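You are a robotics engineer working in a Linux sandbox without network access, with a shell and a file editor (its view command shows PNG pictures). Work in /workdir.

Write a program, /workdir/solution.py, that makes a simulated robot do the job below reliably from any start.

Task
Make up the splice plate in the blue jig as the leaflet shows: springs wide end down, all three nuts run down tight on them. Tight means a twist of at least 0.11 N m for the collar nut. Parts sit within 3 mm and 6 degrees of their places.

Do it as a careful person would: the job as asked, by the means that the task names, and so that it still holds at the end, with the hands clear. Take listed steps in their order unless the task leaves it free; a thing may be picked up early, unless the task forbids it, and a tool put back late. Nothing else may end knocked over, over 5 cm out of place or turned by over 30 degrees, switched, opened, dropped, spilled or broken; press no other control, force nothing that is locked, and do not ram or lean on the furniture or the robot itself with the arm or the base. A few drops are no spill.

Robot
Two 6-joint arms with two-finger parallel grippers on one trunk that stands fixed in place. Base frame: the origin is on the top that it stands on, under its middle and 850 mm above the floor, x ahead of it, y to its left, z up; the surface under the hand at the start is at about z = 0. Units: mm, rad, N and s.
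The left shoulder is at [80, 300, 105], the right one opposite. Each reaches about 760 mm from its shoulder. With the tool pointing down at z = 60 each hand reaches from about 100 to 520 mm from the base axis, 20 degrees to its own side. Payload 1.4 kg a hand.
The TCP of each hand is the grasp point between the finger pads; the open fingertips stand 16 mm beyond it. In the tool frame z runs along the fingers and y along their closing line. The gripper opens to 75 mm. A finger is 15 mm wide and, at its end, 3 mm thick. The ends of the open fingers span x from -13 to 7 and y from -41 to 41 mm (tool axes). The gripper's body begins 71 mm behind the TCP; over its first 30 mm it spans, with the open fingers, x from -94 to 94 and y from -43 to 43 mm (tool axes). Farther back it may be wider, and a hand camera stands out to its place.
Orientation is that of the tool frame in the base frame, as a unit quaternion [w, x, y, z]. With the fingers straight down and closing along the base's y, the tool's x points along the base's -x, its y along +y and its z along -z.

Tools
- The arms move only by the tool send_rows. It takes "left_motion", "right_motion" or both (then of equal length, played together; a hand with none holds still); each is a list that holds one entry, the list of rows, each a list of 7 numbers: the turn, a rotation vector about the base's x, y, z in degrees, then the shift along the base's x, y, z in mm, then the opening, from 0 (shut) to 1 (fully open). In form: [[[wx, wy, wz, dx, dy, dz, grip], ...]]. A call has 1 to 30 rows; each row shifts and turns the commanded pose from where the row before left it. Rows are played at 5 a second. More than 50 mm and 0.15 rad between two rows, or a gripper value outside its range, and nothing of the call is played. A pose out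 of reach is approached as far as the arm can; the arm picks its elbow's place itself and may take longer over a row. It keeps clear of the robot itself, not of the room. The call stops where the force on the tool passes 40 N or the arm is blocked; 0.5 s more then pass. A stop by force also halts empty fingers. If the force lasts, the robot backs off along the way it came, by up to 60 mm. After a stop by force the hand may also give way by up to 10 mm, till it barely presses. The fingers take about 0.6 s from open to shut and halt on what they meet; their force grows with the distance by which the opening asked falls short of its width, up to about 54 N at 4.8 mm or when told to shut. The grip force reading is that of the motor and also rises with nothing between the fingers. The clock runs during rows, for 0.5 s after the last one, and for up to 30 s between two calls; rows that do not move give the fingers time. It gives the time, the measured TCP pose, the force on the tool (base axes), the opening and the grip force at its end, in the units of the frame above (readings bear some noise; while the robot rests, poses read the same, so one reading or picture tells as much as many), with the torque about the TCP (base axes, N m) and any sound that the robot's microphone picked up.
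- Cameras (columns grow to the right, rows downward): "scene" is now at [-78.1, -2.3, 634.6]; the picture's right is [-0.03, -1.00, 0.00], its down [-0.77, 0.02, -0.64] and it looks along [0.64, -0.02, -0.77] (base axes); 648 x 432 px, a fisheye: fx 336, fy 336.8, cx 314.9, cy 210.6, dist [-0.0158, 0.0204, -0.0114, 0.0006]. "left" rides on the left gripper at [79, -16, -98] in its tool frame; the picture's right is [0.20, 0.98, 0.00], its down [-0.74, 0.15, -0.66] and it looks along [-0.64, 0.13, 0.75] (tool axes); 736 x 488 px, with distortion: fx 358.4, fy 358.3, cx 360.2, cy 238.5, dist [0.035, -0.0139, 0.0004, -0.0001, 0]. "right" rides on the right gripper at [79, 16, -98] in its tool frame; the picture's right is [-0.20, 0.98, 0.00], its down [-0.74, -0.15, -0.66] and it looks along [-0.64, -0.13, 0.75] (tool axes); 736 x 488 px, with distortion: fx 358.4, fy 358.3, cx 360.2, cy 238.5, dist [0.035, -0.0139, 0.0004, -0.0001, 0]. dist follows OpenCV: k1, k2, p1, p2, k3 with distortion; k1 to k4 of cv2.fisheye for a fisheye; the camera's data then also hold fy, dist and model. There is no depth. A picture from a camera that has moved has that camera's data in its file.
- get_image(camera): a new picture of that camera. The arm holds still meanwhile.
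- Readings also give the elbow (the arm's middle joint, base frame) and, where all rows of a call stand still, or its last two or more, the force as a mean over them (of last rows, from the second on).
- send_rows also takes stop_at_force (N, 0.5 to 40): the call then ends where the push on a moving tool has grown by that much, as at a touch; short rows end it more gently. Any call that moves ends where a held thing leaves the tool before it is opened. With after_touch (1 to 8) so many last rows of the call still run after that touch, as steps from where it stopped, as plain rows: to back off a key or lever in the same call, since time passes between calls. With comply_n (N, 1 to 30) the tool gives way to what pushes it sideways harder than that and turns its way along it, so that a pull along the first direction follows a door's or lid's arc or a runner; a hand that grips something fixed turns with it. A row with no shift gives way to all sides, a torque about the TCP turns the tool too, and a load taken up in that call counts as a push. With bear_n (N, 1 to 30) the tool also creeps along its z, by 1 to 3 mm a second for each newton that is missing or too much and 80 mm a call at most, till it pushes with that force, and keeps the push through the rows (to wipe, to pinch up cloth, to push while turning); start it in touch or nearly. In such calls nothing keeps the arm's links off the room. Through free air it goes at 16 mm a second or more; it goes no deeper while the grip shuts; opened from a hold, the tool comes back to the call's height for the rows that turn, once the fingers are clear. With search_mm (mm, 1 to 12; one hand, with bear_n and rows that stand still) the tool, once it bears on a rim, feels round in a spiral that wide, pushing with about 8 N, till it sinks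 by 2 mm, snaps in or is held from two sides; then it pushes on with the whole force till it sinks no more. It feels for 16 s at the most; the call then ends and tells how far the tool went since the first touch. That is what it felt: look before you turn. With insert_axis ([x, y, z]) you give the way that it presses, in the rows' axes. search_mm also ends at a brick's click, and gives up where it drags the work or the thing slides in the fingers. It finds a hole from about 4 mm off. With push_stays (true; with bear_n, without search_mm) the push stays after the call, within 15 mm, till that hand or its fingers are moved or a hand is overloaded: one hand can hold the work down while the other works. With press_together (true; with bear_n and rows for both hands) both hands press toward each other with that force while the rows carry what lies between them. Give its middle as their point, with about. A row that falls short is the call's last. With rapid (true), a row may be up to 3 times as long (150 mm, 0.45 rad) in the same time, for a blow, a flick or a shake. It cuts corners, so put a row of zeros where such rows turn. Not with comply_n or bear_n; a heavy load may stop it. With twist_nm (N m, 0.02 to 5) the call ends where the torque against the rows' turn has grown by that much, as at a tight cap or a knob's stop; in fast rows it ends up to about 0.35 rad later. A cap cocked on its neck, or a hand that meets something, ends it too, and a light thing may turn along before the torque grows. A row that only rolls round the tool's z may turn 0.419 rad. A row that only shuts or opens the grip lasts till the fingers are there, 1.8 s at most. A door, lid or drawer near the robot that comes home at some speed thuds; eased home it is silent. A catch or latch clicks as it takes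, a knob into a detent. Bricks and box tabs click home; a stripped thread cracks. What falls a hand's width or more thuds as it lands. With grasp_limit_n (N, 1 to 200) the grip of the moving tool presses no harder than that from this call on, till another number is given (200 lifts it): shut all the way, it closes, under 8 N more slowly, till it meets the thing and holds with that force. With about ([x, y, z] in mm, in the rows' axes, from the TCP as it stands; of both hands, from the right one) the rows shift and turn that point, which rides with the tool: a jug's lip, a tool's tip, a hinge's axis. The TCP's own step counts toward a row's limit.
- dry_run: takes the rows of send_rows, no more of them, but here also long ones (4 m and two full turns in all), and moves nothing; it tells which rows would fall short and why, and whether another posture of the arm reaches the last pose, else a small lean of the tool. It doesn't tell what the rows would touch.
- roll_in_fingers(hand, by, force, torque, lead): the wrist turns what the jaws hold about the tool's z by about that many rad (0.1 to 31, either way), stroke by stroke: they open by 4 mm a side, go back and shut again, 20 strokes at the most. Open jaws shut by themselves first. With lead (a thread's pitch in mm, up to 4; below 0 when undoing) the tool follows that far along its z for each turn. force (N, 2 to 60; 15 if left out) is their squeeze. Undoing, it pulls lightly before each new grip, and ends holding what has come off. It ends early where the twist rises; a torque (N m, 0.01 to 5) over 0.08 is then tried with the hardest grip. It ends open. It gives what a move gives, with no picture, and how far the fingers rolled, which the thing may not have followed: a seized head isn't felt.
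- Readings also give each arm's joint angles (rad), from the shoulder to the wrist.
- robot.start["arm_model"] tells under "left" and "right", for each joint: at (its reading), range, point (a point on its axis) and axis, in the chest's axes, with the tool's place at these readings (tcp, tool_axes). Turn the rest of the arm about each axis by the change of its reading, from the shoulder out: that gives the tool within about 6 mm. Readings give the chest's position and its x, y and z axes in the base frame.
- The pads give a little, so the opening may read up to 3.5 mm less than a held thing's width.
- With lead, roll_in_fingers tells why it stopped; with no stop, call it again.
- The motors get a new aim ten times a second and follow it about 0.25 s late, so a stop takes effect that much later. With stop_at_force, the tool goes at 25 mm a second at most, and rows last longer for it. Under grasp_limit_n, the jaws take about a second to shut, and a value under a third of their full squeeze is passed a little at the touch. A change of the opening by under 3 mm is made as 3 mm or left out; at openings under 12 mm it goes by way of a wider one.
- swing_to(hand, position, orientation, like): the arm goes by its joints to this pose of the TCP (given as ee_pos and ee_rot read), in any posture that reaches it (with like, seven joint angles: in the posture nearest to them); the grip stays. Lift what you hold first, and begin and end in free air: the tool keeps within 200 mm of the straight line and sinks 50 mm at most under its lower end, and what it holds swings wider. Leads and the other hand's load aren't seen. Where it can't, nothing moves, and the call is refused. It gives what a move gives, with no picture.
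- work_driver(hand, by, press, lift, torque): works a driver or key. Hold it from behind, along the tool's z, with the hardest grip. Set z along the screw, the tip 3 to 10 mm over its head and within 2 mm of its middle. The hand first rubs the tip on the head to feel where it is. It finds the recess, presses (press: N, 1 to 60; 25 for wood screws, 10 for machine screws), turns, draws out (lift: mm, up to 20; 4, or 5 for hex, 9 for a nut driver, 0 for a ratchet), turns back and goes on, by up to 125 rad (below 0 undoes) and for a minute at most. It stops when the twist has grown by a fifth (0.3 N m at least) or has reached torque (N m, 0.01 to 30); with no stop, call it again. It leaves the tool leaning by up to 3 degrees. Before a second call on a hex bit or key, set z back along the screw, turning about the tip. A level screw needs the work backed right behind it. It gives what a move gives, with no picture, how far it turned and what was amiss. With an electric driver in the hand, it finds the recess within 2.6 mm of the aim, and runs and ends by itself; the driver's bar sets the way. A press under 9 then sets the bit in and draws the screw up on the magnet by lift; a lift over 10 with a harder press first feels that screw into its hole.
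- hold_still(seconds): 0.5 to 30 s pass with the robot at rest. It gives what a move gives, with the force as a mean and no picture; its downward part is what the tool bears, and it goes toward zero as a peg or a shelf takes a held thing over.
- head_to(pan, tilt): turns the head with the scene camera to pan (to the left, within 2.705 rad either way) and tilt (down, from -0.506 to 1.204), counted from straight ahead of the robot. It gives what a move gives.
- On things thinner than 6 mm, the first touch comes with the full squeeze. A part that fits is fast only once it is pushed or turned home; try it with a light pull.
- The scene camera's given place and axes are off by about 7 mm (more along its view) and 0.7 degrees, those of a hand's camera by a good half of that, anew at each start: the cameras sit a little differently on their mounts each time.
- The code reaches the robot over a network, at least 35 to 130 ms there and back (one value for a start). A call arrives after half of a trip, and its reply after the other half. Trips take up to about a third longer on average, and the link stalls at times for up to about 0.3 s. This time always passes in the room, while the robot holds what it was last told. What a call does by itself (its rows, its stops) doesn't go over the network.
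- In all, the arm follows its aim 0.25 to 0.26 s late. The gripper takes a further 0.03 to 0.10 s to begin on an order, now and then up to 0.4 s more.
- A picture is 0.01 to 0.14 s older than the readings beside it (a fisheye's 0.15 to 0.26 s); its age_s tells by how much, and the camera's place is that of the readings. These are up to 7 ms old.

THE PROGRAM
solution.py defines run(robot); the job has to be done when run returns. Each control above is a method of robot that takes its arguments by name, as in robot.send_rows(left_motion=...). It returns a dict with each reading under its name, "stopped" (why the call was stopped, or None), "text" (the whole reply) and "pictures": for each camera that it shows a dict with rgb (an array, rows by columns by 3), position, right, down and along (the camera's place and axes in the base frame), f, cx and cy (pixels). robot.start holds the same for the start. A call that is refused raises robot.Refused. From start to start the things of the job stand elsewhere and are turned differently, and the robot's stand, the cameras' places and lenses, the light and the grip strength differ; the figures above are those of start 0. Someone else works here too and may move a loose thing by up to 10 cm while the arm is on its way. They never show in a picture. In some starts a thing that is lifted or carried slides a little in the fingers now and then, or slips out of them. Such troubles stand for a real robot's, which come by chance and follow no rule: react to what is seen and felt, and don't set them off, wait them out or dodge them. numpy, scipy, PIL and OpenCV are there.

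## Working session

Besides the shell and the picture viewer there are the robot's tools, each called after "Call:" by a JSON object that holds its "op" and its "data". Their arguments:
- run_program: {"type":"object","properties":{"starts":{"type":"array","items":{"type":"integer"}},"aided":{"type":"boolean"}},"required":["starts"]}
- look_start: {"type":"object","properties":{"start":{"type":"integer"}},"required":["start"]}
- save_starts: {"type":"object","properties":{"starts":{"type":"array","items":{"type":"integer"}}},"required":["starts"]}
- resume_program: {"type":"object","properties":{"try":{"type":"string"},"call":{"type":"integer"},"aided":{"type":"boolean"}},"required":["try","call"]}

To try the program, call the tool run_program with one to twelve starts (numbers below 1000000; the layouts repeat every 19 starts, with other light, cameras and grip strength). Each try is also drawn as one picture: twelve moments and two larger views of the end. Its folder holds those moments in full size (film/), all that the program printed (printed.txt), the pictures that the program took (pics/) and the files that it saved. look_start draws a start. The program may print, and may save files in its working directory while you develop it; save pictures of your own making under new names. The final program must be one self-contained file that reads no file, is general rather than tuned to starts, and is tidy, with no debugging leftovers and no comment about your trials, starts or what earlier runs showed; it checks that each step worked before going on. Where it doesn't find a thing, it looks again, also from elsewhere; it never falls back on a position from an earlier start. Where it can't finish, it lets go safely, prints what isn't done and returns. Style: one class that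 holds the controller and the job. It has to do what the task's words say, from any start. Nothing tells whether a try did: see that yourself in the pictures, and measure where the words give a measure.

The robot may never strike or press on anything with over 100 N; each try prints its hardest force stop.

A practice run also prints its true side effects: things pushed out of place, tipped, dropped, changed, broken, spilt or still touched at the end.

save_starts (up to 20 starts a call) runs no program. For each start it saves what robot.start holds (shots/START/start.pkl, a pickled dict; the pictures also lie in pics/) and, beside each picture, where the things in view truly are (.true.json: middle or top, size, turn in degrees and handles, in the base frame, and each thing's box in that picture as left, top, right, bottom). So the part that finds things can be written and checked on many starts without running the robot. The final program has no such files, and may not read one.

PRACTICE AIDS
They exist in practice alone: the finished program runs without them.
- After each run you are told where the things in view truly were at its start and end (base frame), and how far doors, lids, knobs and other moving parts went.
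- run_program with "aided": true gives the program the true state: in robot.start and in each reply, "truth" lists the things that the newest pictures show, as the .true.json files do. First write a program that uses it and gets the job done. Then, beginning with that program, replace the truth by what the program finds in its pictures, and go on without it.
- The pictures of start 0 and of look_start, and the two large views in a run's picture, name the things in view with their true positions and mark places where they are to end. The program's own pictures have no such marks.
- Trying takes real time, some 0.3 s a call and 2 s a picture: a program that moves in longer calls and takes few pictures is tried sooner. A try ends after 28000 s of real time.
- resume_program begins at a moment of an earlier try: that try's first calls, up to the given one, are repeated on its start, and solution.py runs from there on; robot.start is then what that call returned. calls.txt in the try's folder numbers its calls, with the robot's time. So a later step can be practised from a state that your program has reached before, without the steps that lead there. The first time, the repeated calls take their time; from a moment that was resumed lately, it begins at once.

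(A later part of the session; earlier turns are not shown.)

```bash
cd /workdir && cat src/40*.py src/50*.py src/55*.py
```

```text
# ------------------------------------------------------------------------------------------ arm
# Joint angles: azimuth, shoulder, elbow bend, wrist pitch, wrist yaw, roll.

SHOULDER_OUT, SHOULDER_UP, UPPER_ARM, FOREARM, WRIST_LINK = 20.0, 105.0, 264.05, 252.2, 74.0
ELBOW_KINK = np.radians(13.77)
WRIST_IN_TOOL = np.array([-43.0, 0.0, -167.0])
JOINT_LOW = np.radians([-140, -85, 14, -86, -86, -116])
JOINT_HIGH = np.radians([140, 115, 158, 86.5, 86, 116])
DOWN = np.diag([-1.0, 1.0, -1.0])
STILL = np.zeros(6)
TUCKED = np.radians([-19, 95, 78, 0])
TRAVEL_HEIGHT, APPROACH = 100.0, 55.0
STRIDE, MOST_LAG, TOUCH = 2.5, 6.0, 6.0
SURVEY = ((-40, 130), (-20, 310), (100, 440), (190, 340), (50, 0), (-40, -130), (-20, -330), (100, -250), (110, -430), (200, -340))


def arm_points(base, joints):
    """The elbow, the wrist's pitch joint and the wrist's centre."""
    azimuth, shoulder, bend, pitch = joints[:4]
    slopes = shoulder + np.array([0, bend, bend + ELBOW_KINK + pitch])
    lengths = np.array([UPPER_ARM, FOREARM, WRIST_LINK])
    out = SHOULDER_OUT + np.cumsum(lengths * np.sin(slopes))
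    return np.c_[base[0] + out * np.cos(azimuth), base[1] + out * np.sin(azimuth),
                 SHOULDER_UP + np.cumsum(lengths * np.cos(slopes))]


def spin(axis, angle):
    cos, sin, (i, j) = np.cos(angle), np.sin(angle), ((axis + 1) % 3, (axis + 2) % 3)
    matrix = np.eye(3)
    matrix[i, i], matrix[i, j], matrix[j, i], matrix[j, j] = cos, -sin, sin, cos
    return matrix


def tool_pose(base, joints):
    rotation = (spin(2, joints[0]) @ spin(1, joints[1:4].sum() + ELBOW_KINK)
                @ spin(0, joints[4]) @ spin(2, joints[5]))
    return pose_of(arm_points(base, joints)[2] - rotation @ WRIST_IN_TOOL, rotation)


def joints_for(base, pose):
    """The joint angles for a tool pose; beyond reach the elbow comes out straight."""
    wrist = apply(pose, WRIST_IN_TOOL) - [base[0], base[1], SHOULDER_UP]
    azimuth = np.arctan2(wrist[1], wrist[0])
    local = spin(2, -azimuth) @ pose[:3, :3]
    slope = np.arctan2(local[0, 2], local[2, 2]) % (2 * np.pi)
    out = np.hypot(*wrist[:2]) - SHOULDER_OUT - WRIST_LINK * np.sin(slope)
    up = wrist[2] - WRIST_LINK * np.cos(slope)
    bend = np.arccos(np.clip((out ** 2 + up ** 2 - UPPER_ARM ** 2 - FOREARM ** 2) / (2 * UPPER_ARM * FOREARM), -1, 1))
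    shoulder = np.arctan2(out, up) - np.arctan2(FOREARM * np.sin(bend), UPPER_ARM + FOREARM * np.cos(bend))
    return np.array([azimuth, shoulder, bend, slope - shoulder - bend - ELBOW_KINK,
                     np.arcsin(np.clip(-local[1, 2], -1, 1)), np.arctan2(local[1, 0], local[1, 1])])


def pointing(yaw, lean=0.0, sway=0.0):
    """The tool's rotation: fingers down, leaning away from the camera and swayed along their closing line."""
    return spin(2, np.radians(yaw)) @ DOWN @ spin(1, -np.radians(lean)) @ spin(0, np.radians(sway))


def joint_errors(joints, errors):
    """How far the true joint angles are from those read: six offsets, and four joints' sag."""
    slopes = np.cumsum(joints[1:4]) + [0, 0, ELBOW_KINK]
    lever = np.sin(slopes)
    sag = [0, lever[0] + 0.7 * lever[1] - 1, lever[1] - 1 + 0.4 * lever[2], lever[2], np.sin(joints[4]), 0]
    return np.radians(errors[:6] + np.r_[0, errors[6:10], 0] * sag)


ERROR_SIGMAS = np.r_[1.2, 2.0, 2.5, 2.5, 2.0, 3.0, 0.8, 0.8, 0.8, 0.8, 1.5, 1.5, 1.5]


# ------------------------------------------------------------------------------------------ job

class SpliceJob:
    """Drives both arms through the leaflet's steps, checking each with the hand cameras."""

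    def __init__(self, robot):
        self.robot = robot
        self.reading = robot.start
        self.stand = np.eye(4)
        self.state = np.zeros(3 + 2 * len(ERROR_SIGMAS))
        self.covariance = np.diag(np.r_[12.0, 12.0, 2.0, ERROR_SIGMAS, ERROR_SIGMAS] ** 2)
        self.arms = []
        for index, side in enumerate(('left', 'right')):
            first = 3 + index * len(ERROR_SIGMAS)
            arm = SimpleNamespace(side=side, base=np.array(robot.start['arm_model'][side]['point'][0][:2]),
                                  errors=slice(first, first + len(ERROR_SIGMAS)), trim=np.eye(4), grip=1.0,
                                  calibrated=False, held=None, parked=False, last_view=pose_of(EZ * 999))
            arm.mount = inverse(self.read_pose(arm)) @ camera_pose(robot.start['pictures'][side])
            self.arms.append(arm)
        self.loose, self.fitted, self.lost_at = [], [], None

    # ------------------------------------------------------------------ readings and calibration

    def read_pose(self, arm):
        w, x, y, z = self.reading[f'{arm.side}_ee_rot']
        return pose_of(self.reading[f'{arm.side}_ee_pos'], Rotation.from_quat([x, y, z, w]).as_matrix())

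    def opening(self, arm):
        return self.reading[f'{arm.side}_width']

    def footing(self, state):
        """The robot's base frame within the jig's frame."""
        return pose_of((*state[:2], 0), spin(2, np.radians(state[2]))) @ self.stand

    def modelled(self, arm, joints, state):
        errors = state[arm.errors]
        true = tool_pose(arm.base, joints + joint_errors(joints, errors))
        return self.footing(state) @ true @ pose_of(errors[10:])

    def tool(self, arm):
        """Where the tool truly is."""
        return arm.trim @ self.modelled(arm, joints_for(arm.base, self.read_pose(arm)), self.state)

    def joints_at(self, arm, pose):
        """The joint readings at which the tool truly has this pose."""
        errors = self.state[arm.errors]
        true = joints_for(arm.base, inverse(arm.trim @ self.footing(self.state)) @ pose @ pose_of(-errors[10:]))
        return true - joint_errors(true - joint_errors(true, errors), errors)

    def look(self, arm):
        """Takes a picture with the hand's camera and corrects the arm's model by what is fixed in it."""
        picture = self.robot.get_image(camera=arm.side)['pictures'][arm.side]
        arm.trim = np.eye(4)
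        view = make_view(picture, arm.mount)
        self.mask_gripper(view, self.opening(arm))
        view.arm = arm
        self.register(view)
        arm.last_view = view.tool
        return view

    @staticmethod
    def mask_gripper(view, opening):
        """Marks what the gripper hides in a view whose pose is still that in the tool frame."""
        rail = [(x, y, z) for x in (10, -95) for y in (-opening / 2 - 26, opening / 2 + 26) for z in (-57, -68)]
        solids = [finger_corners(opening, side)[:, i:i + 2].reshape(-1, 3)
                  for side in (-1, 1) for i in range(len(FINGER_Z) - 1)]
        for corners in solids + [rail]:
            cv2.fillConvexPoly(view.clear, cv2.convexHull(project(view, corners).round().astype(np.int32)), 0)
        view.clear = cv2.erode(view.clear, np.ones((9, 9), np.uint8))

    def calibrate_mount(self, arm, pictures):
        """Finds how the camera sits on the hand from pictures of the open fingers; tells whether it did."""
        edges = finger_edges(self.opening(arm))
        views = [make_view(picture, arm.mount) for picture in pictures]
        grain = cv2.GaussianBlur(np.mean([view.grain for view in views], 0), (0, 0), 1.2)
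        right, down, along = arm.mount[:3, :3].T
        _, shift = max((best_shifts(views[0], edges, shift_grid(11, 0.5, (right, down)) + depth * along, grain)[0]
                        for depth in np.arange(-12, 12.1, 3)), key=lambda best: best[0])
        fingers = fit_pose(views, lambda view, pose: placed(pose, edges), pose_of(shift), np.eye(4),
                           spread(5, 5, 5, 0.3, 0.3, 0.3), (4, 3, 2, 2, 2))
        if max(support(view, placed(fingers, edges))[0] for view in views) < 0.4:
            return False
        arm.mount = inverse(fingers) @ arm.mount
        return True

    def register(self, view):
        """Sets the view's pose by the jig and the board in it: one Kalman update of the arm's model."""
        arm = view.arm
        joints = joints_for(arm.base, self.read_pose(arm))
        expected = self.modelled(arm, joints, self.state)
        slopes = np.zeros((6, len(self.state)))
        for index in [0, 1, 2, *range(arm.errors.start, arm.errors.stop)]:
            changed = self.modelled(arm, joints, self.state + 0.01 * np.eye(len(self.state))[index])
            slopes[:, index] = step_between(expected, changed) / 0.01
        doubt = slopes @ self.covariance @ slopes.T + np.diag(np.square([1.0, 1.0, 1.0, 0.3, 0.3, 0.3]))
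        stiffness = np.linalg.inv(doubt)
        view.pose = expected @ arm.mount
        eye, solid = view.pose[:3, 3], self.screen(arm, expected)
        board = unhidden(board_edges(), eye, solid, 300)
        border, fine = unhidden(blue_edges(eye), eye, solid, 60), unhidden(jig_edges(), eye, solid, 60)
        blue, green = blueness(view), greenness(view)
        widest = np.clip(4 * np.sqrt(np.trace(doubt[:3, :3])), 20, 60)
        tool = expected
        for reach in [*np.geomspace(widest, 5, 2 + int(widest / 10)), 3, 2, 2]:
            sets = (((border, blue), (board, green)) if reach > 4 else ((fine, None), (board, None)))
            found = [find_edges(view, edges, reach, shade) for edges, shade in sets]
            found = [(points, distance, -gradient) for points, distance, gradient in found]
            step, information = solve_step(found, tool[:3, 3], stiffness, step_between(expected, tool), reach / 2.5)
            tool = nudged(tool, step)
            view.pose = tool @ arm.mount
        view.anchored = support(view, fine)[0] > 0.4
        if arm.calibrated or view.anchored:
            gain = self.covariance @ slopes.T
            self.state = self.state + gain @ stiffness @ step_between(expected, tool)
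            self.covariance -= gain @ information @ np.linalg.inv(np.eye(6) + doubt @ information) @ gain.T
            arm.trim = tool @ inverse(self.modelled(arm, joints, self.state))
        view.tool = self.tool(arm)
        view.pose = view.tool @ arm.mount
        view.opening = self.opening(arm)

    def screen(self, arm, tool, but=None):
        """The solid of all that is known to hide things from a hand's camera."""
        things = [(thing.kind, thing.pose) for thing in self.fitted if thing is not but]
        if arm.held and arm.held is not but:
            things.append((arm.held.kind, tool @ arm.held.pose))

        def solid(points):
            return np.min([jig_solid(points), leaflet_solid(points) - 4]
                          + [kind.solid(apply(inverse(pose), points)) - 1 for kind, pose in things], 0)
        return solid

    # ------------------------------------------------------------------------------------ motion

    def play(self, arm, steps, **options):
        """Plays steps of the tool in the base frame; tells whether they all ran before a twist ended them."""
        rows = [[*map(float, step[3:]), *map(float, step[:3]), float(arm.grip)] for step in steps]
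        for first in range(0, len(rows), 30):
            self.reading = self.robot.send_rows(**{f'{arm.side}_motion': [rows[first:first + 30]]}, **options)
            stopped = self.reading['stopped']
            if arm.held and (self.opening(arm) < arm.held.width - 6 or 'left the tool' in (stopped or '')):
                name, arm.held, self.lost_at = arm.held.kind.name, None, self.tool(arm)[:3, 3]
                raise RuntimeError(f'the {name} slipped out of the fingers')
            if stopped and 'twist_nm' in options and ('twist' in stopped or 'torque' in stopped):
                return False
            if stopped:
                raise RuntimeError(f'the {arm.side} arm was stopped: {stopped}')
        return True

    def step_to(self, arm, pose):
        return step_between(self.read_pose(arm), tool_pose(arm.base, self.joints_at(arm, pose)))

    def glide(self, arm, pose, pace=20.0, rest=0):
        """Moves the tool straight to a pose, by pace mm a row."""
        step = self.step_to(arm, pose)
        count = int(max(np.linalg.norm(step[:3]) / pace, np.linalg.norm(step[3:]) / min(pace / 2, 8))) + 1
        self.play(arm, [step / count] * count + [STILL] * rest)

    def settle(self, arm, pose, within=0.7, tries=5):
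        """Works off what friction and sag leave between the tool and a pose."""
        for _ in range(tries):
            step = self.step_to(arm, pose)
            miss = max(np.linalg.norm(step[:3] * [1, 1, 0.6]), 1.5 * np.linalg.norm(step[3:]))
            if miss < within:
                break
            if miss > 8:
                self.glide(arm, pose, 8, rest=1)
            else:
                self.play(arm, [step * max(0.55, 1 - 1 / miss), STILL])

    def sweep(self, arm, *poses):
        """Moves through poses with all joints turning evenly."""
        joints, path = joints_for(arm.base, self.read_pose(arm)), []
        for pose in poses:
            goal = self.joints_at(arm, pose)
            path += [tool_pose(arm.base, joints + share * (goal - joints)) for share in np.linspace(0, 1, 61)]
            joints = goal
        steps, last = [], path[0]
        for pose in path:
            step = step_between(last, pose)
            if np.linalg.norm(step[:3]) > 25 or np.linalg.norm(step[3:]) > 4.5 or pose is path[-1]:
                steps.append(step)
                last = pose
        self.play(arm, steps + [STILL])

    def set_opening(self, arm, width, **options):
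        arm.grip = np.clip(width / FULL_OPENING, 0, 1)
        self.play(arm, [STILL] * 3, **options)

    def push(self, arm, way):
        """The force with which the tool presses along a way."""
        return -way @ self.footing(self.state)[:3, :3] @ self.reading[f'{arm.side}_wrist_force']

    def advance(self, arm, goal, way=-EZ, gate=None, free=0.0, press=False):
        """Feels the tool along a way to a pose, and tells how many mm short of it it was stopped.

        The line is held until the gate, that many mm before the goal; from there the parts guide it.
        The strides are longer while more than free mm are left. The push is let off unless it is to press.
        """
        lag, waits, least, heading = 0.0, 0, np.inf, np.r_[way @ self.footing(self.state)[:3, :3], 0, 0, 0]
        left = (goal[:3, 3] - self.tool(arm)[:3, 3]) @ way
        while left > 0.6:
            aside = 0.55 * self.step_to(arm, shifted(goal, -left * way))
            ahead = max(min(STRIDE, 0.85 * left), min(8.0, 0.7 * (left - free)) if free else 0)
            if gate is not None and left - ahead < gate:
                if left > gate - 0.7 and np.linalg.norm(aside[:3]) > 0.35 and waits < 4:
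                    ahead, waits = max(0.0, left - gate - 0.5), waits + 1
                elif left < gate - 3:
                    aside *= 0.3
            self.play(arm, [aside + ahead * heading])
            now = (goal[:3, 3] - self.tool(arm)[:3, 3]) @ way
            lag, left, least = max(0.0, lag + ahead - (left - now)), now, min(least + 0.5, self.push(arm, way))
            if lag > MOST_LAG or (self.push(arm, way) > least + TOUCH and lag > 1):
                if not press:
                    self.play(arm, [-0.8 * lag * heading])
                break
        return left

    def roll(self, arm, start, degrees, pace, sink=0.0, **options):
        """Turns the tool from a pose about the upright through its TCP; tells whether it got all the way."""
        path = [tool_pose(arm.base, self.joints_at(arm, nudged(start, share * np.r_[0, 0, -sink, 0, 0, degrees])))
                for share in np.linspace(0, 1, 2 + int(abs(degrees) / pace))]
        return self.play(arm, [step_between(*pair) for pair in zip(path, path[1:])] + [STILL], **options)
```

```bash
cd /workdir && cat src/60*.py src/65*.py
```

```text
    # ---------------------------------------------------------------------------------- planning

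    def fixed_room(self, points):
        """How far points are from the leaflet, the jig, the wooden rests, the robot and the bench's clutter."""
        outskirts = np.maximum(-about_board(points), points[..., 2] - 105)
        robot = [tube(points - self.base_of(arm), 52, -99, 0, 170) for arm in self.arms]
        return np.min([leaflet_solid(points) - 7, jig_solid(points) - 0.5, rests_solid(points) - 1, outskirts, *robot])

    def parts_about(self, but):
        """Points on all the parts but one."""
        return np.vstack([EZ * -999] + [points_on(thing) for thing in without(self.loose + self.fitted, but)])

    def ground(self, points):
        """The solid of all that a part may lie on."""
        plates = [box(apply(inverse(thing.pose), points), 125, 24, -99, PLATE.height)
                  for thing in self.loose + self.fitted if thing.kind is PLATE]
        return np.min([board_solid(points), rests_solid(points), jig_solid(points), *plates], 0)

    def room(self, poses, opening, load=None, but=None):
        """The room that a hand and its load have at these poses, and their height over the board or bench."""
        cloud = np.array([apply(pose, self.outline(opening, load)) for pose in poses])
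        spare, parts = self.fixed_room(cloud), self.parts_about(but)
        for pose in poses:
            near = apply(inverse(pose), parts[np.linalg.norm(parts - pose[:3, 3], axis=1) < 190])
            spare = min(spare, hand_solid(near, opening).min(initial=99) - 1.5)
            if load:
                spare = min(spare, load.kind.solid(apply(inverse(load.pose), near)).min(initial=99))
        return spare, board_solid(cloud).min()

    def strain(self, arm, pose):
        """How awkward a pose is for the arm's joints; infinite beyond their limits."""
        joints = self.joints_at(arm, pose)
        slack = np.degrees(np.minimum(joints - JOINT_LOW, JOINT_HIGH - joints))
        if slack.min() < 0:
            return np.inf
        links = apply(self.footing(self.state), arm_points(arm.base, joints))
        if leaflet_solid(np.vstack([np.linspace(*links[:2], 6), links[2]])).min() < 48:
            return np.inf
        return np.clip(np.array([5, 5, 25, 4, 5, 12]) - slack, 0, None) @ [1, 1, 0.6, 1.5, 1, 0.5]

    def eased(self, arm, pose):
        """The pose, leant outward about the fingertips as far as the wrist's pitch demands."""
        for _ in range(4):
            joints = self.joints_at(arm, pose)
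            excess = np.degrees(joints[3] - JOINT_HIGH[3]) + 1
            if excess > 0:
                axis = self.footing(self.state)[:3, :3] @ spin(2, joints[0]) @ -EY
                pose = nudged(backed(pose, -FINGER_TIP), np.r_[0, 0, 0, excess * axis]) @ pose_of(-EZ * FINGER_TIP)
        return pose

    @staticmethod
    def outline(opening, load):
        """Points on a hand and on its load, in the tool frame."""
        return np.vstack([hand_points(round(opening))] + ([points_on(load)] if load else []))

    def free_way(self, arm, poses):
        """The least room on the way through these poses when the joints turn evenly."""
        joints = [self.joints_at(arm, pose) for pose in poses]
        way = [arm.trim @ self.modelled(arm, angles, self.state) for start, end in zip(joints, joints[1:])
               for angles in np.linspace(start, end, 3 + int(np.abs(end - start).max() / 0.05))[1:-1]]
        return min(self.room(way, max(self.opening(arm), arm.grip * FULL_OPENING), arm.held))

    def lifted(self, arm, pose):
        """The pose raised till the hand and its load pass over all that stands on the board."""
        bottom = apply(pose, self.outline(self.opening(arm), arm.held))[:, 2].min()
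        return self.eased(arm, shifted(pose, EZ * max(0.0, TRAVEL_HEIGHT - bottom)))

    def tucked(self, arm, pose):
        """A pose near the arm's own base, in the same direction and with the same roll."""
        joints = self.joints_at(arm, pose)
        return self.modelled(arm, np.r_[joints[0], TUCKED, joints[5]], self.state)

    def route(self, arm, goal):
        """Takes the hand to a pose in free air, round the leaflet if need be."""
        def ways_out(pose):
            high = self.lifted(arm, pose)
            back = shifted(high, EX * min(0.0, max(-130.0, 10 - high[0, 3])))
            return [[], [high], [high, back], [high, back, self.tucked(arm, back)], [high, self.tucked(arm, high)]]

        if gap(self.tool(arm), goal) > 80:
            arm.trim = np.eye(4)
        start, goal, best = self.tool(arm), self.eased(arm, goal), (-np.inf, None)
        needed = min(self.room([start, goal], self.opening(arm), arm.held))
        needed = min(12.0, needed - 0.2 * abs(needed))
        for way in sorted((out + back[::-1] for out, back in product(ways_out(start), ways_out(goal))), key=len):
            if best[0] < needed and all(self.strain(arm, pose) < np.inf for pose in way):
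                best = max(best, (self.free_way(arm, [start, *way, goal]), way), key=lambda found: found[0])
        if best[0] < min(0.0, needed) - 3:
            raise RuntimeError(f'there is no free way for the {arm.side} arm')
        self.sweep(arm, *best[1], goal)

    def park(self, arm):
        if not arm.parked:
            self.route(arm, self.modelled(arm, np.r_[np.sign(arm.base[1]) * 0.7, TUCKED, 0], self.state))
            arm.parked = True

    def travel(self, arm, goal):
        """Takes the hand to a pose in free air, with the other one out of its way."""
        self.park(*without(self.arms, arm))
        arm.parked = False
        self.route(arm, goal)

    def vantage(self, arm, point, distance, swing=0.0):
        """The cost and the pose of the best view of a point, turned by about swing from straight on."""
        aim = apply(arm.mount, distance * unit(np.array([0, -0.33, 1])))
        ahead = bearing(point - apply(self.footing(self.state), [*arm.base, 0]))
        best = (np.inf, None)
        for cost, yaw, lean in sorted((abs(yaw - swing) / 10 + abs(lean) / 3, yaw, lean)
                                      for yaw in range(-90, 91, 15) for lean in range(-20, 51, 10)):
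            if cost >= best[0]:
                break
            rotation = pointing(ahead + yaw, lean)
            pose = pose_of(point - rotation @ aim, rotation)
            cost += self.strain(arm, pose)
            sight = np.linspace(point, apply(pose, arm.mount[:3, 3]), 20)
            if cost < best[0] and leaflet_solid(sight).min() > 5:
                if apply(pose, hand_points(FULL_OPENING))[:, 2].min() > 75 and self.room([pose], FULL_OPENING)[0] > 12:
                    best = (cost, pose)
        return best

    # ------------------------------------------------------------------------------ getting ready

    def find_jig(self):
        """Draws both hands back and finds the jig with the head's camera."""
        for arm in self.arms:
            pose = self.read_pose(arm)
            joints = joints_for(arm.base, pose)
            self.glide(arm, shifted(pose, EX * min(0.0, 240 - pose[0, 3])), 30)
            self.sweep(arm, tool_pose(arm.base, np.r_[np.sign(arm.base[1]) * 0.7, TUCKED, joints[5]]))
            arm.parked = True
        best = (0.0, None)
        for pan in (0.2, 0.8, -0.5):
            self.reading = self.robot.head_to(pan=pan, tilt=0.9)
            self.reading = self.robot.hold_still(seconds=0.5)
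            picture = self.robot.get_image(camera='scene')['pictures']['scene']
            best = max(best, jig_in(make_view(picture, camera_pose(picture))), key=lambda found: found[0])
            if best[0] > 0.45:
                break
        if best[0] < 0.15:
            raise RuntimeError('the jig was not found')
        self.stand = inverse(best[1])

    def calibrate(self, arm):
        """Learns how the camera sits on the hand and how far the joints' readings are off."""
        pictures, mounted, good = [self.robot.start['pictures'][arm.side]], False, 0
        near = np.clip(self.base_of(arm)[1], -80, 80)
        for y, distance, swing in ((near / 2, 270, 0), (near, 230, 55), (near, 230, -55), (0, 240, 0), (near, 300, 25)):
            _, pose = self.vantage(arm, np.array([0, y, JIG_TOP]), distance, swing)
            if pose is not None and good < 3:
                if not mounted:
                    pictures.append(self.robot.get_image(camera=arm.side)['pictures'][arm.side])
                    mounted = self.calibrate_mount(arm, pictures)
                self.travel(arm, pose)
                good += self.look(arm).anchored
                arm.calibrated = mounted and good > 0

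    # ------------------------------------------------------------------------------ finding parts

    def missing(self, least_match):
        """The kinds of which not all parts are known with this match."""
        known = [thing.kind for thing in self.loose if thing.match > least_match] + [thing.kind for thing in self.fitted]
        return [kind for kind in STEPS if sum(other is kind for other in known) < kind.count]

    def note(self, thing):
        """Keeps a thing that was seen, unless something that is better known has its place."""
        def clashes(other):
            distance = np.linalg.norm(middle(thing.kind, thing.pose) - middle(other.kind, other.pose))
            return other.kind is thing.kind is PLATE or (PLATE not in (thing.kind, other.kind) and distance < 21)

        if thing.match > FAINT and not any(map(clashes, self.fitted)):
            rivals = [other for other in self.loose if clashes(other)]
            if thing.match > best_of(rivals).match:
                thing.failures = max([other.failures for other in rivals], default=0)
                self.loose = [other for other in self.loose if not clashes(other)] + [thing]

    def scan(self, view, thorough=False):
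        """Notes the missing parts that a picture shows; if thorough, also those on the jig or the plate."""
        kinds = self.missing(SURE)
        if PLATE in kinds:
            for height in (BATTEN_TOP, BOARD_TOP):
                match, pose = plate_in(view, height)
                if match > 0.35:
                    self.note(self.refit(view, SimpleNamespace(kind=PLATE, pose=pose)))
        for spot in busy_spots(view):
            known = [points_on(thing) for thing in self.loose if thing.match > SURE and thing.kind is not PLATE]
            if not thorough:
                known += [jig_edges()[:, :3]] + [points_on(thing) for thing in self.loose if thing.kind is PLATE]
                known += [points_on(thing) for thing in self.fitted]
            if not any(covers(view, points, spot) for points in known):
                self.note(recognise(view, spot, without(kinds, PLATE), self.ground))

    def inspect_point(self, point, distance, swing=0.0):
        """A picture of a point from the hand that sees it best, or None."""
        views = [(*self.vantage(arm, point, distance, swing), arm) for arm in self.arms if arm.calibrated]
        _, pose, arm = min(views, key=lambda view: view[0] + 3 * view[2].parked)
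        if pose is None:
            return None
        arm.grip = 1.0
        self.travel(arm, pose)
        return self.look(arm)

    def search(self, least_match, swings=(0, 55, -55)):
        """Looks over the board, first where a part was lost, until all are known with this match."""
        points, near, self.lost_at = [np.array([*point, 20.0]) for point in SURVEY], self.lost_at, None
        if near is not None:
            near = np.array([*near[:2], 20.0])
            points = [near] + sorted(points, key=lambda point: np.linalg.norm(point - near))
        for swing, point in product(swings, points):
            view = self.missing(least_match) and self.inspect_point(point, 270, swing)
            if view:
                self.scan(view)
                if near is not None and self.missing(least_match):
                    self.scan(view, thorough=True)

    # ---------------------------------------------------------------------------- choosing a move

    def awkwardness(self, arm, pose, opening, thing):
        """The cost of having the hand at a pose by a thing; infinite where it cannot be there."""
        cost = self.strain(arm, pose)
        if cost == np.inf:
            return cost
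        spare, ground = self.room([pose], opening, but=thing)
        return cost + 1.5 * max(0.0, 7 - spare) if min(spare, ground) > 0 else np.inf

    def grips(self, thing):
        """The grips that the arms can take on a loose thing, the easiest first."""
        kind, up, found = thing.kind, thing.pose[2, :3], []
        level_line = bearing(up) if 8 < lean_of(thing.pose) < 172 else 0.0
        for way in kind.holds:
            down, depth = -EZ, way.depth
            if lean_of(thing.pose) > 60:
                down, depth = -up, min(depth, apply(thing.pose, EZ * way.level)[2] - lowest(kind, thing.pose) - 0.6)
            for yaw, lean in product(np.arange(0, 360, way.step) + level_line * (way.step < 20), range(-175, 181, 5)):
                rotation = pointing(yaw, lean)
                (_, across, along), (x, _, z) = up @ rotation, down @ rotation
                if along < -0.6 and abs(across) < 0.33 and way.leans[0] <= abs(lean) <= way.leans[1]:
                    bite = min(way.bite, (depth - max(FINGER_NEAR * x, FINGER_FAR[-1] * x)) / z)
                    pose = pose_of(EZ * way.level - rotation[:, 2] * (FINGER_TIP - bite), rotation)
                    cost = way.cost + np.degrees(np.arccos(min(-along, 1))) / 5 + 25 * abs(across)
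                    cost += abs(lean) / (12 if kind is BOLT else 4) * (lean_of(thing.pose) < 60)
                    found += [SimpleNamespace(arm=arm, pose=pose, hold=way, yaw=yaw, lean=lean, opening=way.width + spare, taking=None,
                                              cost=cost + extra + self.detour(arm, thing.pose @ pose))
                              for arm in self.arms if arm.calibrated for spare, extra in ((19, 0), (11, 4))]
        return sorted(found, key=lambda grip: grip.cost)

    def detour(self, arm, pose):
        """The cost of turning a hand that is already near to this pose; the most for one that is not."""
        step = step_between(arm.last_view, pose)
        return 6.0 if np.linalg.norm(step[:3]) > 90 else min(6.0, np.linalg.norm(step[3:]) / 4)

    def best_move(self, thing, grips, goals_for):
        """Of the grips the one that is best both to take and to reach one of its goals with; or None."""
        best, onward = (np.inf, None), {}
        for grip in grips:
            if grip.cost >= best[0]:
                break
            if grip.taking is None:
                pose = thing.pose @ grip.pose
                grip.taking = self.strain(grip.arm, backed(pose, 25)) / 2
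                grip.taking += self.awkwardness(grip.arm, pose, grip.opening, thing) if grip.taking < np.inf else 0
            key = (grip.arm.side, id(grip.hold), grip.lean, round(grip.yaw) % thing.kind.repeat)
            if grip.cost + grip.taking < best[0]:
                if key not in onward:
                    onward[key] = self.best_goal(grip.arm, thing, inverse(grip.pose), goals_for(grip), grip.hold.width + 11)[0]
                best = min(best, (grip.cost + grip.taking + onward[key], grip), key=lambda found: found[0])
        return best[1] and SimpleNamespace(grip=best[1], goals=goals_for(best[1]), direct=False)

    def best_goal(self, arm, thing, held, goals, opening):
        """Of the poses for a part that is held so, the cost of the best and that pose."""
        best = (np.inf, None)
        for cost, goal in goals:
            pose = goal @ inverse(held)
            if cost < best[0] and pose[2, 2] < -0.5:
                roll = self.joints_at(arm, pose)[5]
                cost += self.strain(arm, shifted(pose, EZ * 12)) / 2 + abs(roll + (1.6 if thing.kind is NUT else 0))
                if cost < best[0]:
                    cost += self.awkwardness(arm, pose, opening, thing)
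                best = min(best, (cost, goal), key=lambda found: found[0])
        return best

    @staticmethod
    def seats(kind, place):
        """The like poses of a part as it enters its place, each with its cost."""
        height = max(kind.seat, kind.mouth - 20) + 3
        return [(0.0, pose_of((0, place, height), turn(EZ, yaw + 90))) for yaw in range(0, 360, kind.repeat)]

    def relay_spots(self, thing, place):
        """Free points on the board at which the arm nearest to a place in the jig works at ease."""
        arm = self.nearest_arm(EY * place)
        base, parts, spots = self.base_of(arm), self.parts_about(thing), []
        for x, y in product((-66, -20, 30, 190), range(-390, 391, 30)):
            spot = np.array([x, y, BOARD_TOP])
            spare = min(self.fixed_room(spot + shift_grid(20, 10) + [0, 0, 9]),
                        np.linalg.norm(parts[:, :2] - spot[:2], axis=1).min() - 30)
            if spare > 6 and np.linalg.norm(spot - base) > 170:
                strain = self.strain(arm, pose_of(spot + [0, 0, 22], pointing(bearing(spot - base))))
                spots.append((strain + max(0.0, 25 - spare) / 2 + np.linalg.norm(spot - thing.pose[:3, 3]) / 60, spot))
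        return sorted((spot for spot in spots if spot[0] < np.inf), key=lambda spot: spot[0])

    def nearest_arm(self, point):
        return min((arm for arm in self.arms if arm.calibrated), key=lambda arm: np.linalg.norm(point - self.base_of(arm)))

    def base_of(self, arm):
        return apply(self.footing(self.state), [*arm.base, 0])

    def lay_goals(self, kind, grip, tilts, spots, headings):
        """Poses on the spots for a gripped part, tilted about the fingers' closing line toward the headings."""
        goals, base = [], self.base_of(grip.arm)
        for (cost, spot), tilt in product([spot for spot in spots if np.linalg.norm(spot[1] - base) < 440][:4], tilts):
            rotation = turn(EY, tilt) @ turn(EZ, -grip.yaw)
            drop = lowest(kind, pose_of((0, 0, 0), rotation))
            for heading in headings:
                pose = pose_of((0, 0, -drop), turn(EZ, heading + 180 * (tilt < 0)) @ rotation)
                goals.append((cost + abs(tilt) / 4, shifted(pose, spot - middle(kind, pose) * [1, 1, 0])))
        return sorted(goals, key=lambda goal: goal[0])

    def stand_up(self, thing, grips, spots):
        """The best move that leaves a thing upright on one of the spots, or None."""
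        kind = thing.kind
        return self.best_move(thing, grips, lambda grip: self.lay_goals(kind, grip, kind.rights_from, spots, range(0, 360, 30)))

    def turn_over(self, thing, grips, spots):
        """A move that leaves a thing on its side, where and how it can then be stood up; or None."""
        kind, now = thing.kind, thing.pose
        for spot, heading in product(spots[:12:2], range(0, 360, 45)):
            move = self.best_move(thing, grips, lambda grip: self.lay_goals(kind, grip, (kind.side, -kind.side), [spot], [heading]))
            if move:
                thing.pose = move.goals[0][1]
                onward = self.stand_up(thing, self.grips(thing), spots)
                thing.pose = now
                if onward and onward.grip.taking < 12:
                    return move
        return None

    def plan(self, thing, place):
        """The next move for a loose thing: into the jig if it can, else to where it lies better; or None."""
        kind, grips, move = thing.kind, self.grips(thing), None
        if lean_of(thing.pose) < 8 or kind is WASHER:
            arms = [self.nearest_arm(EY * place)] if kind is NUT else self.arms
            fit = [grip for grip in grips if abs(grip.lean) <= kind.most_lean and grip.hold.width == kind.holds[0].width
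                   and any(grip.arm is arm for arm in arms)]
            move = self.best_move(thing, fit, lambda _: self.seats(kind, place))
        if move:
            move.direct = True
        elif kind is not PLATE:
            spots = self.relay_spots(thing, place)
            move = self.stand_up(thing, grips, spots) or (kind.side and self.turn_over(thing, grips, spots))
        return move
```

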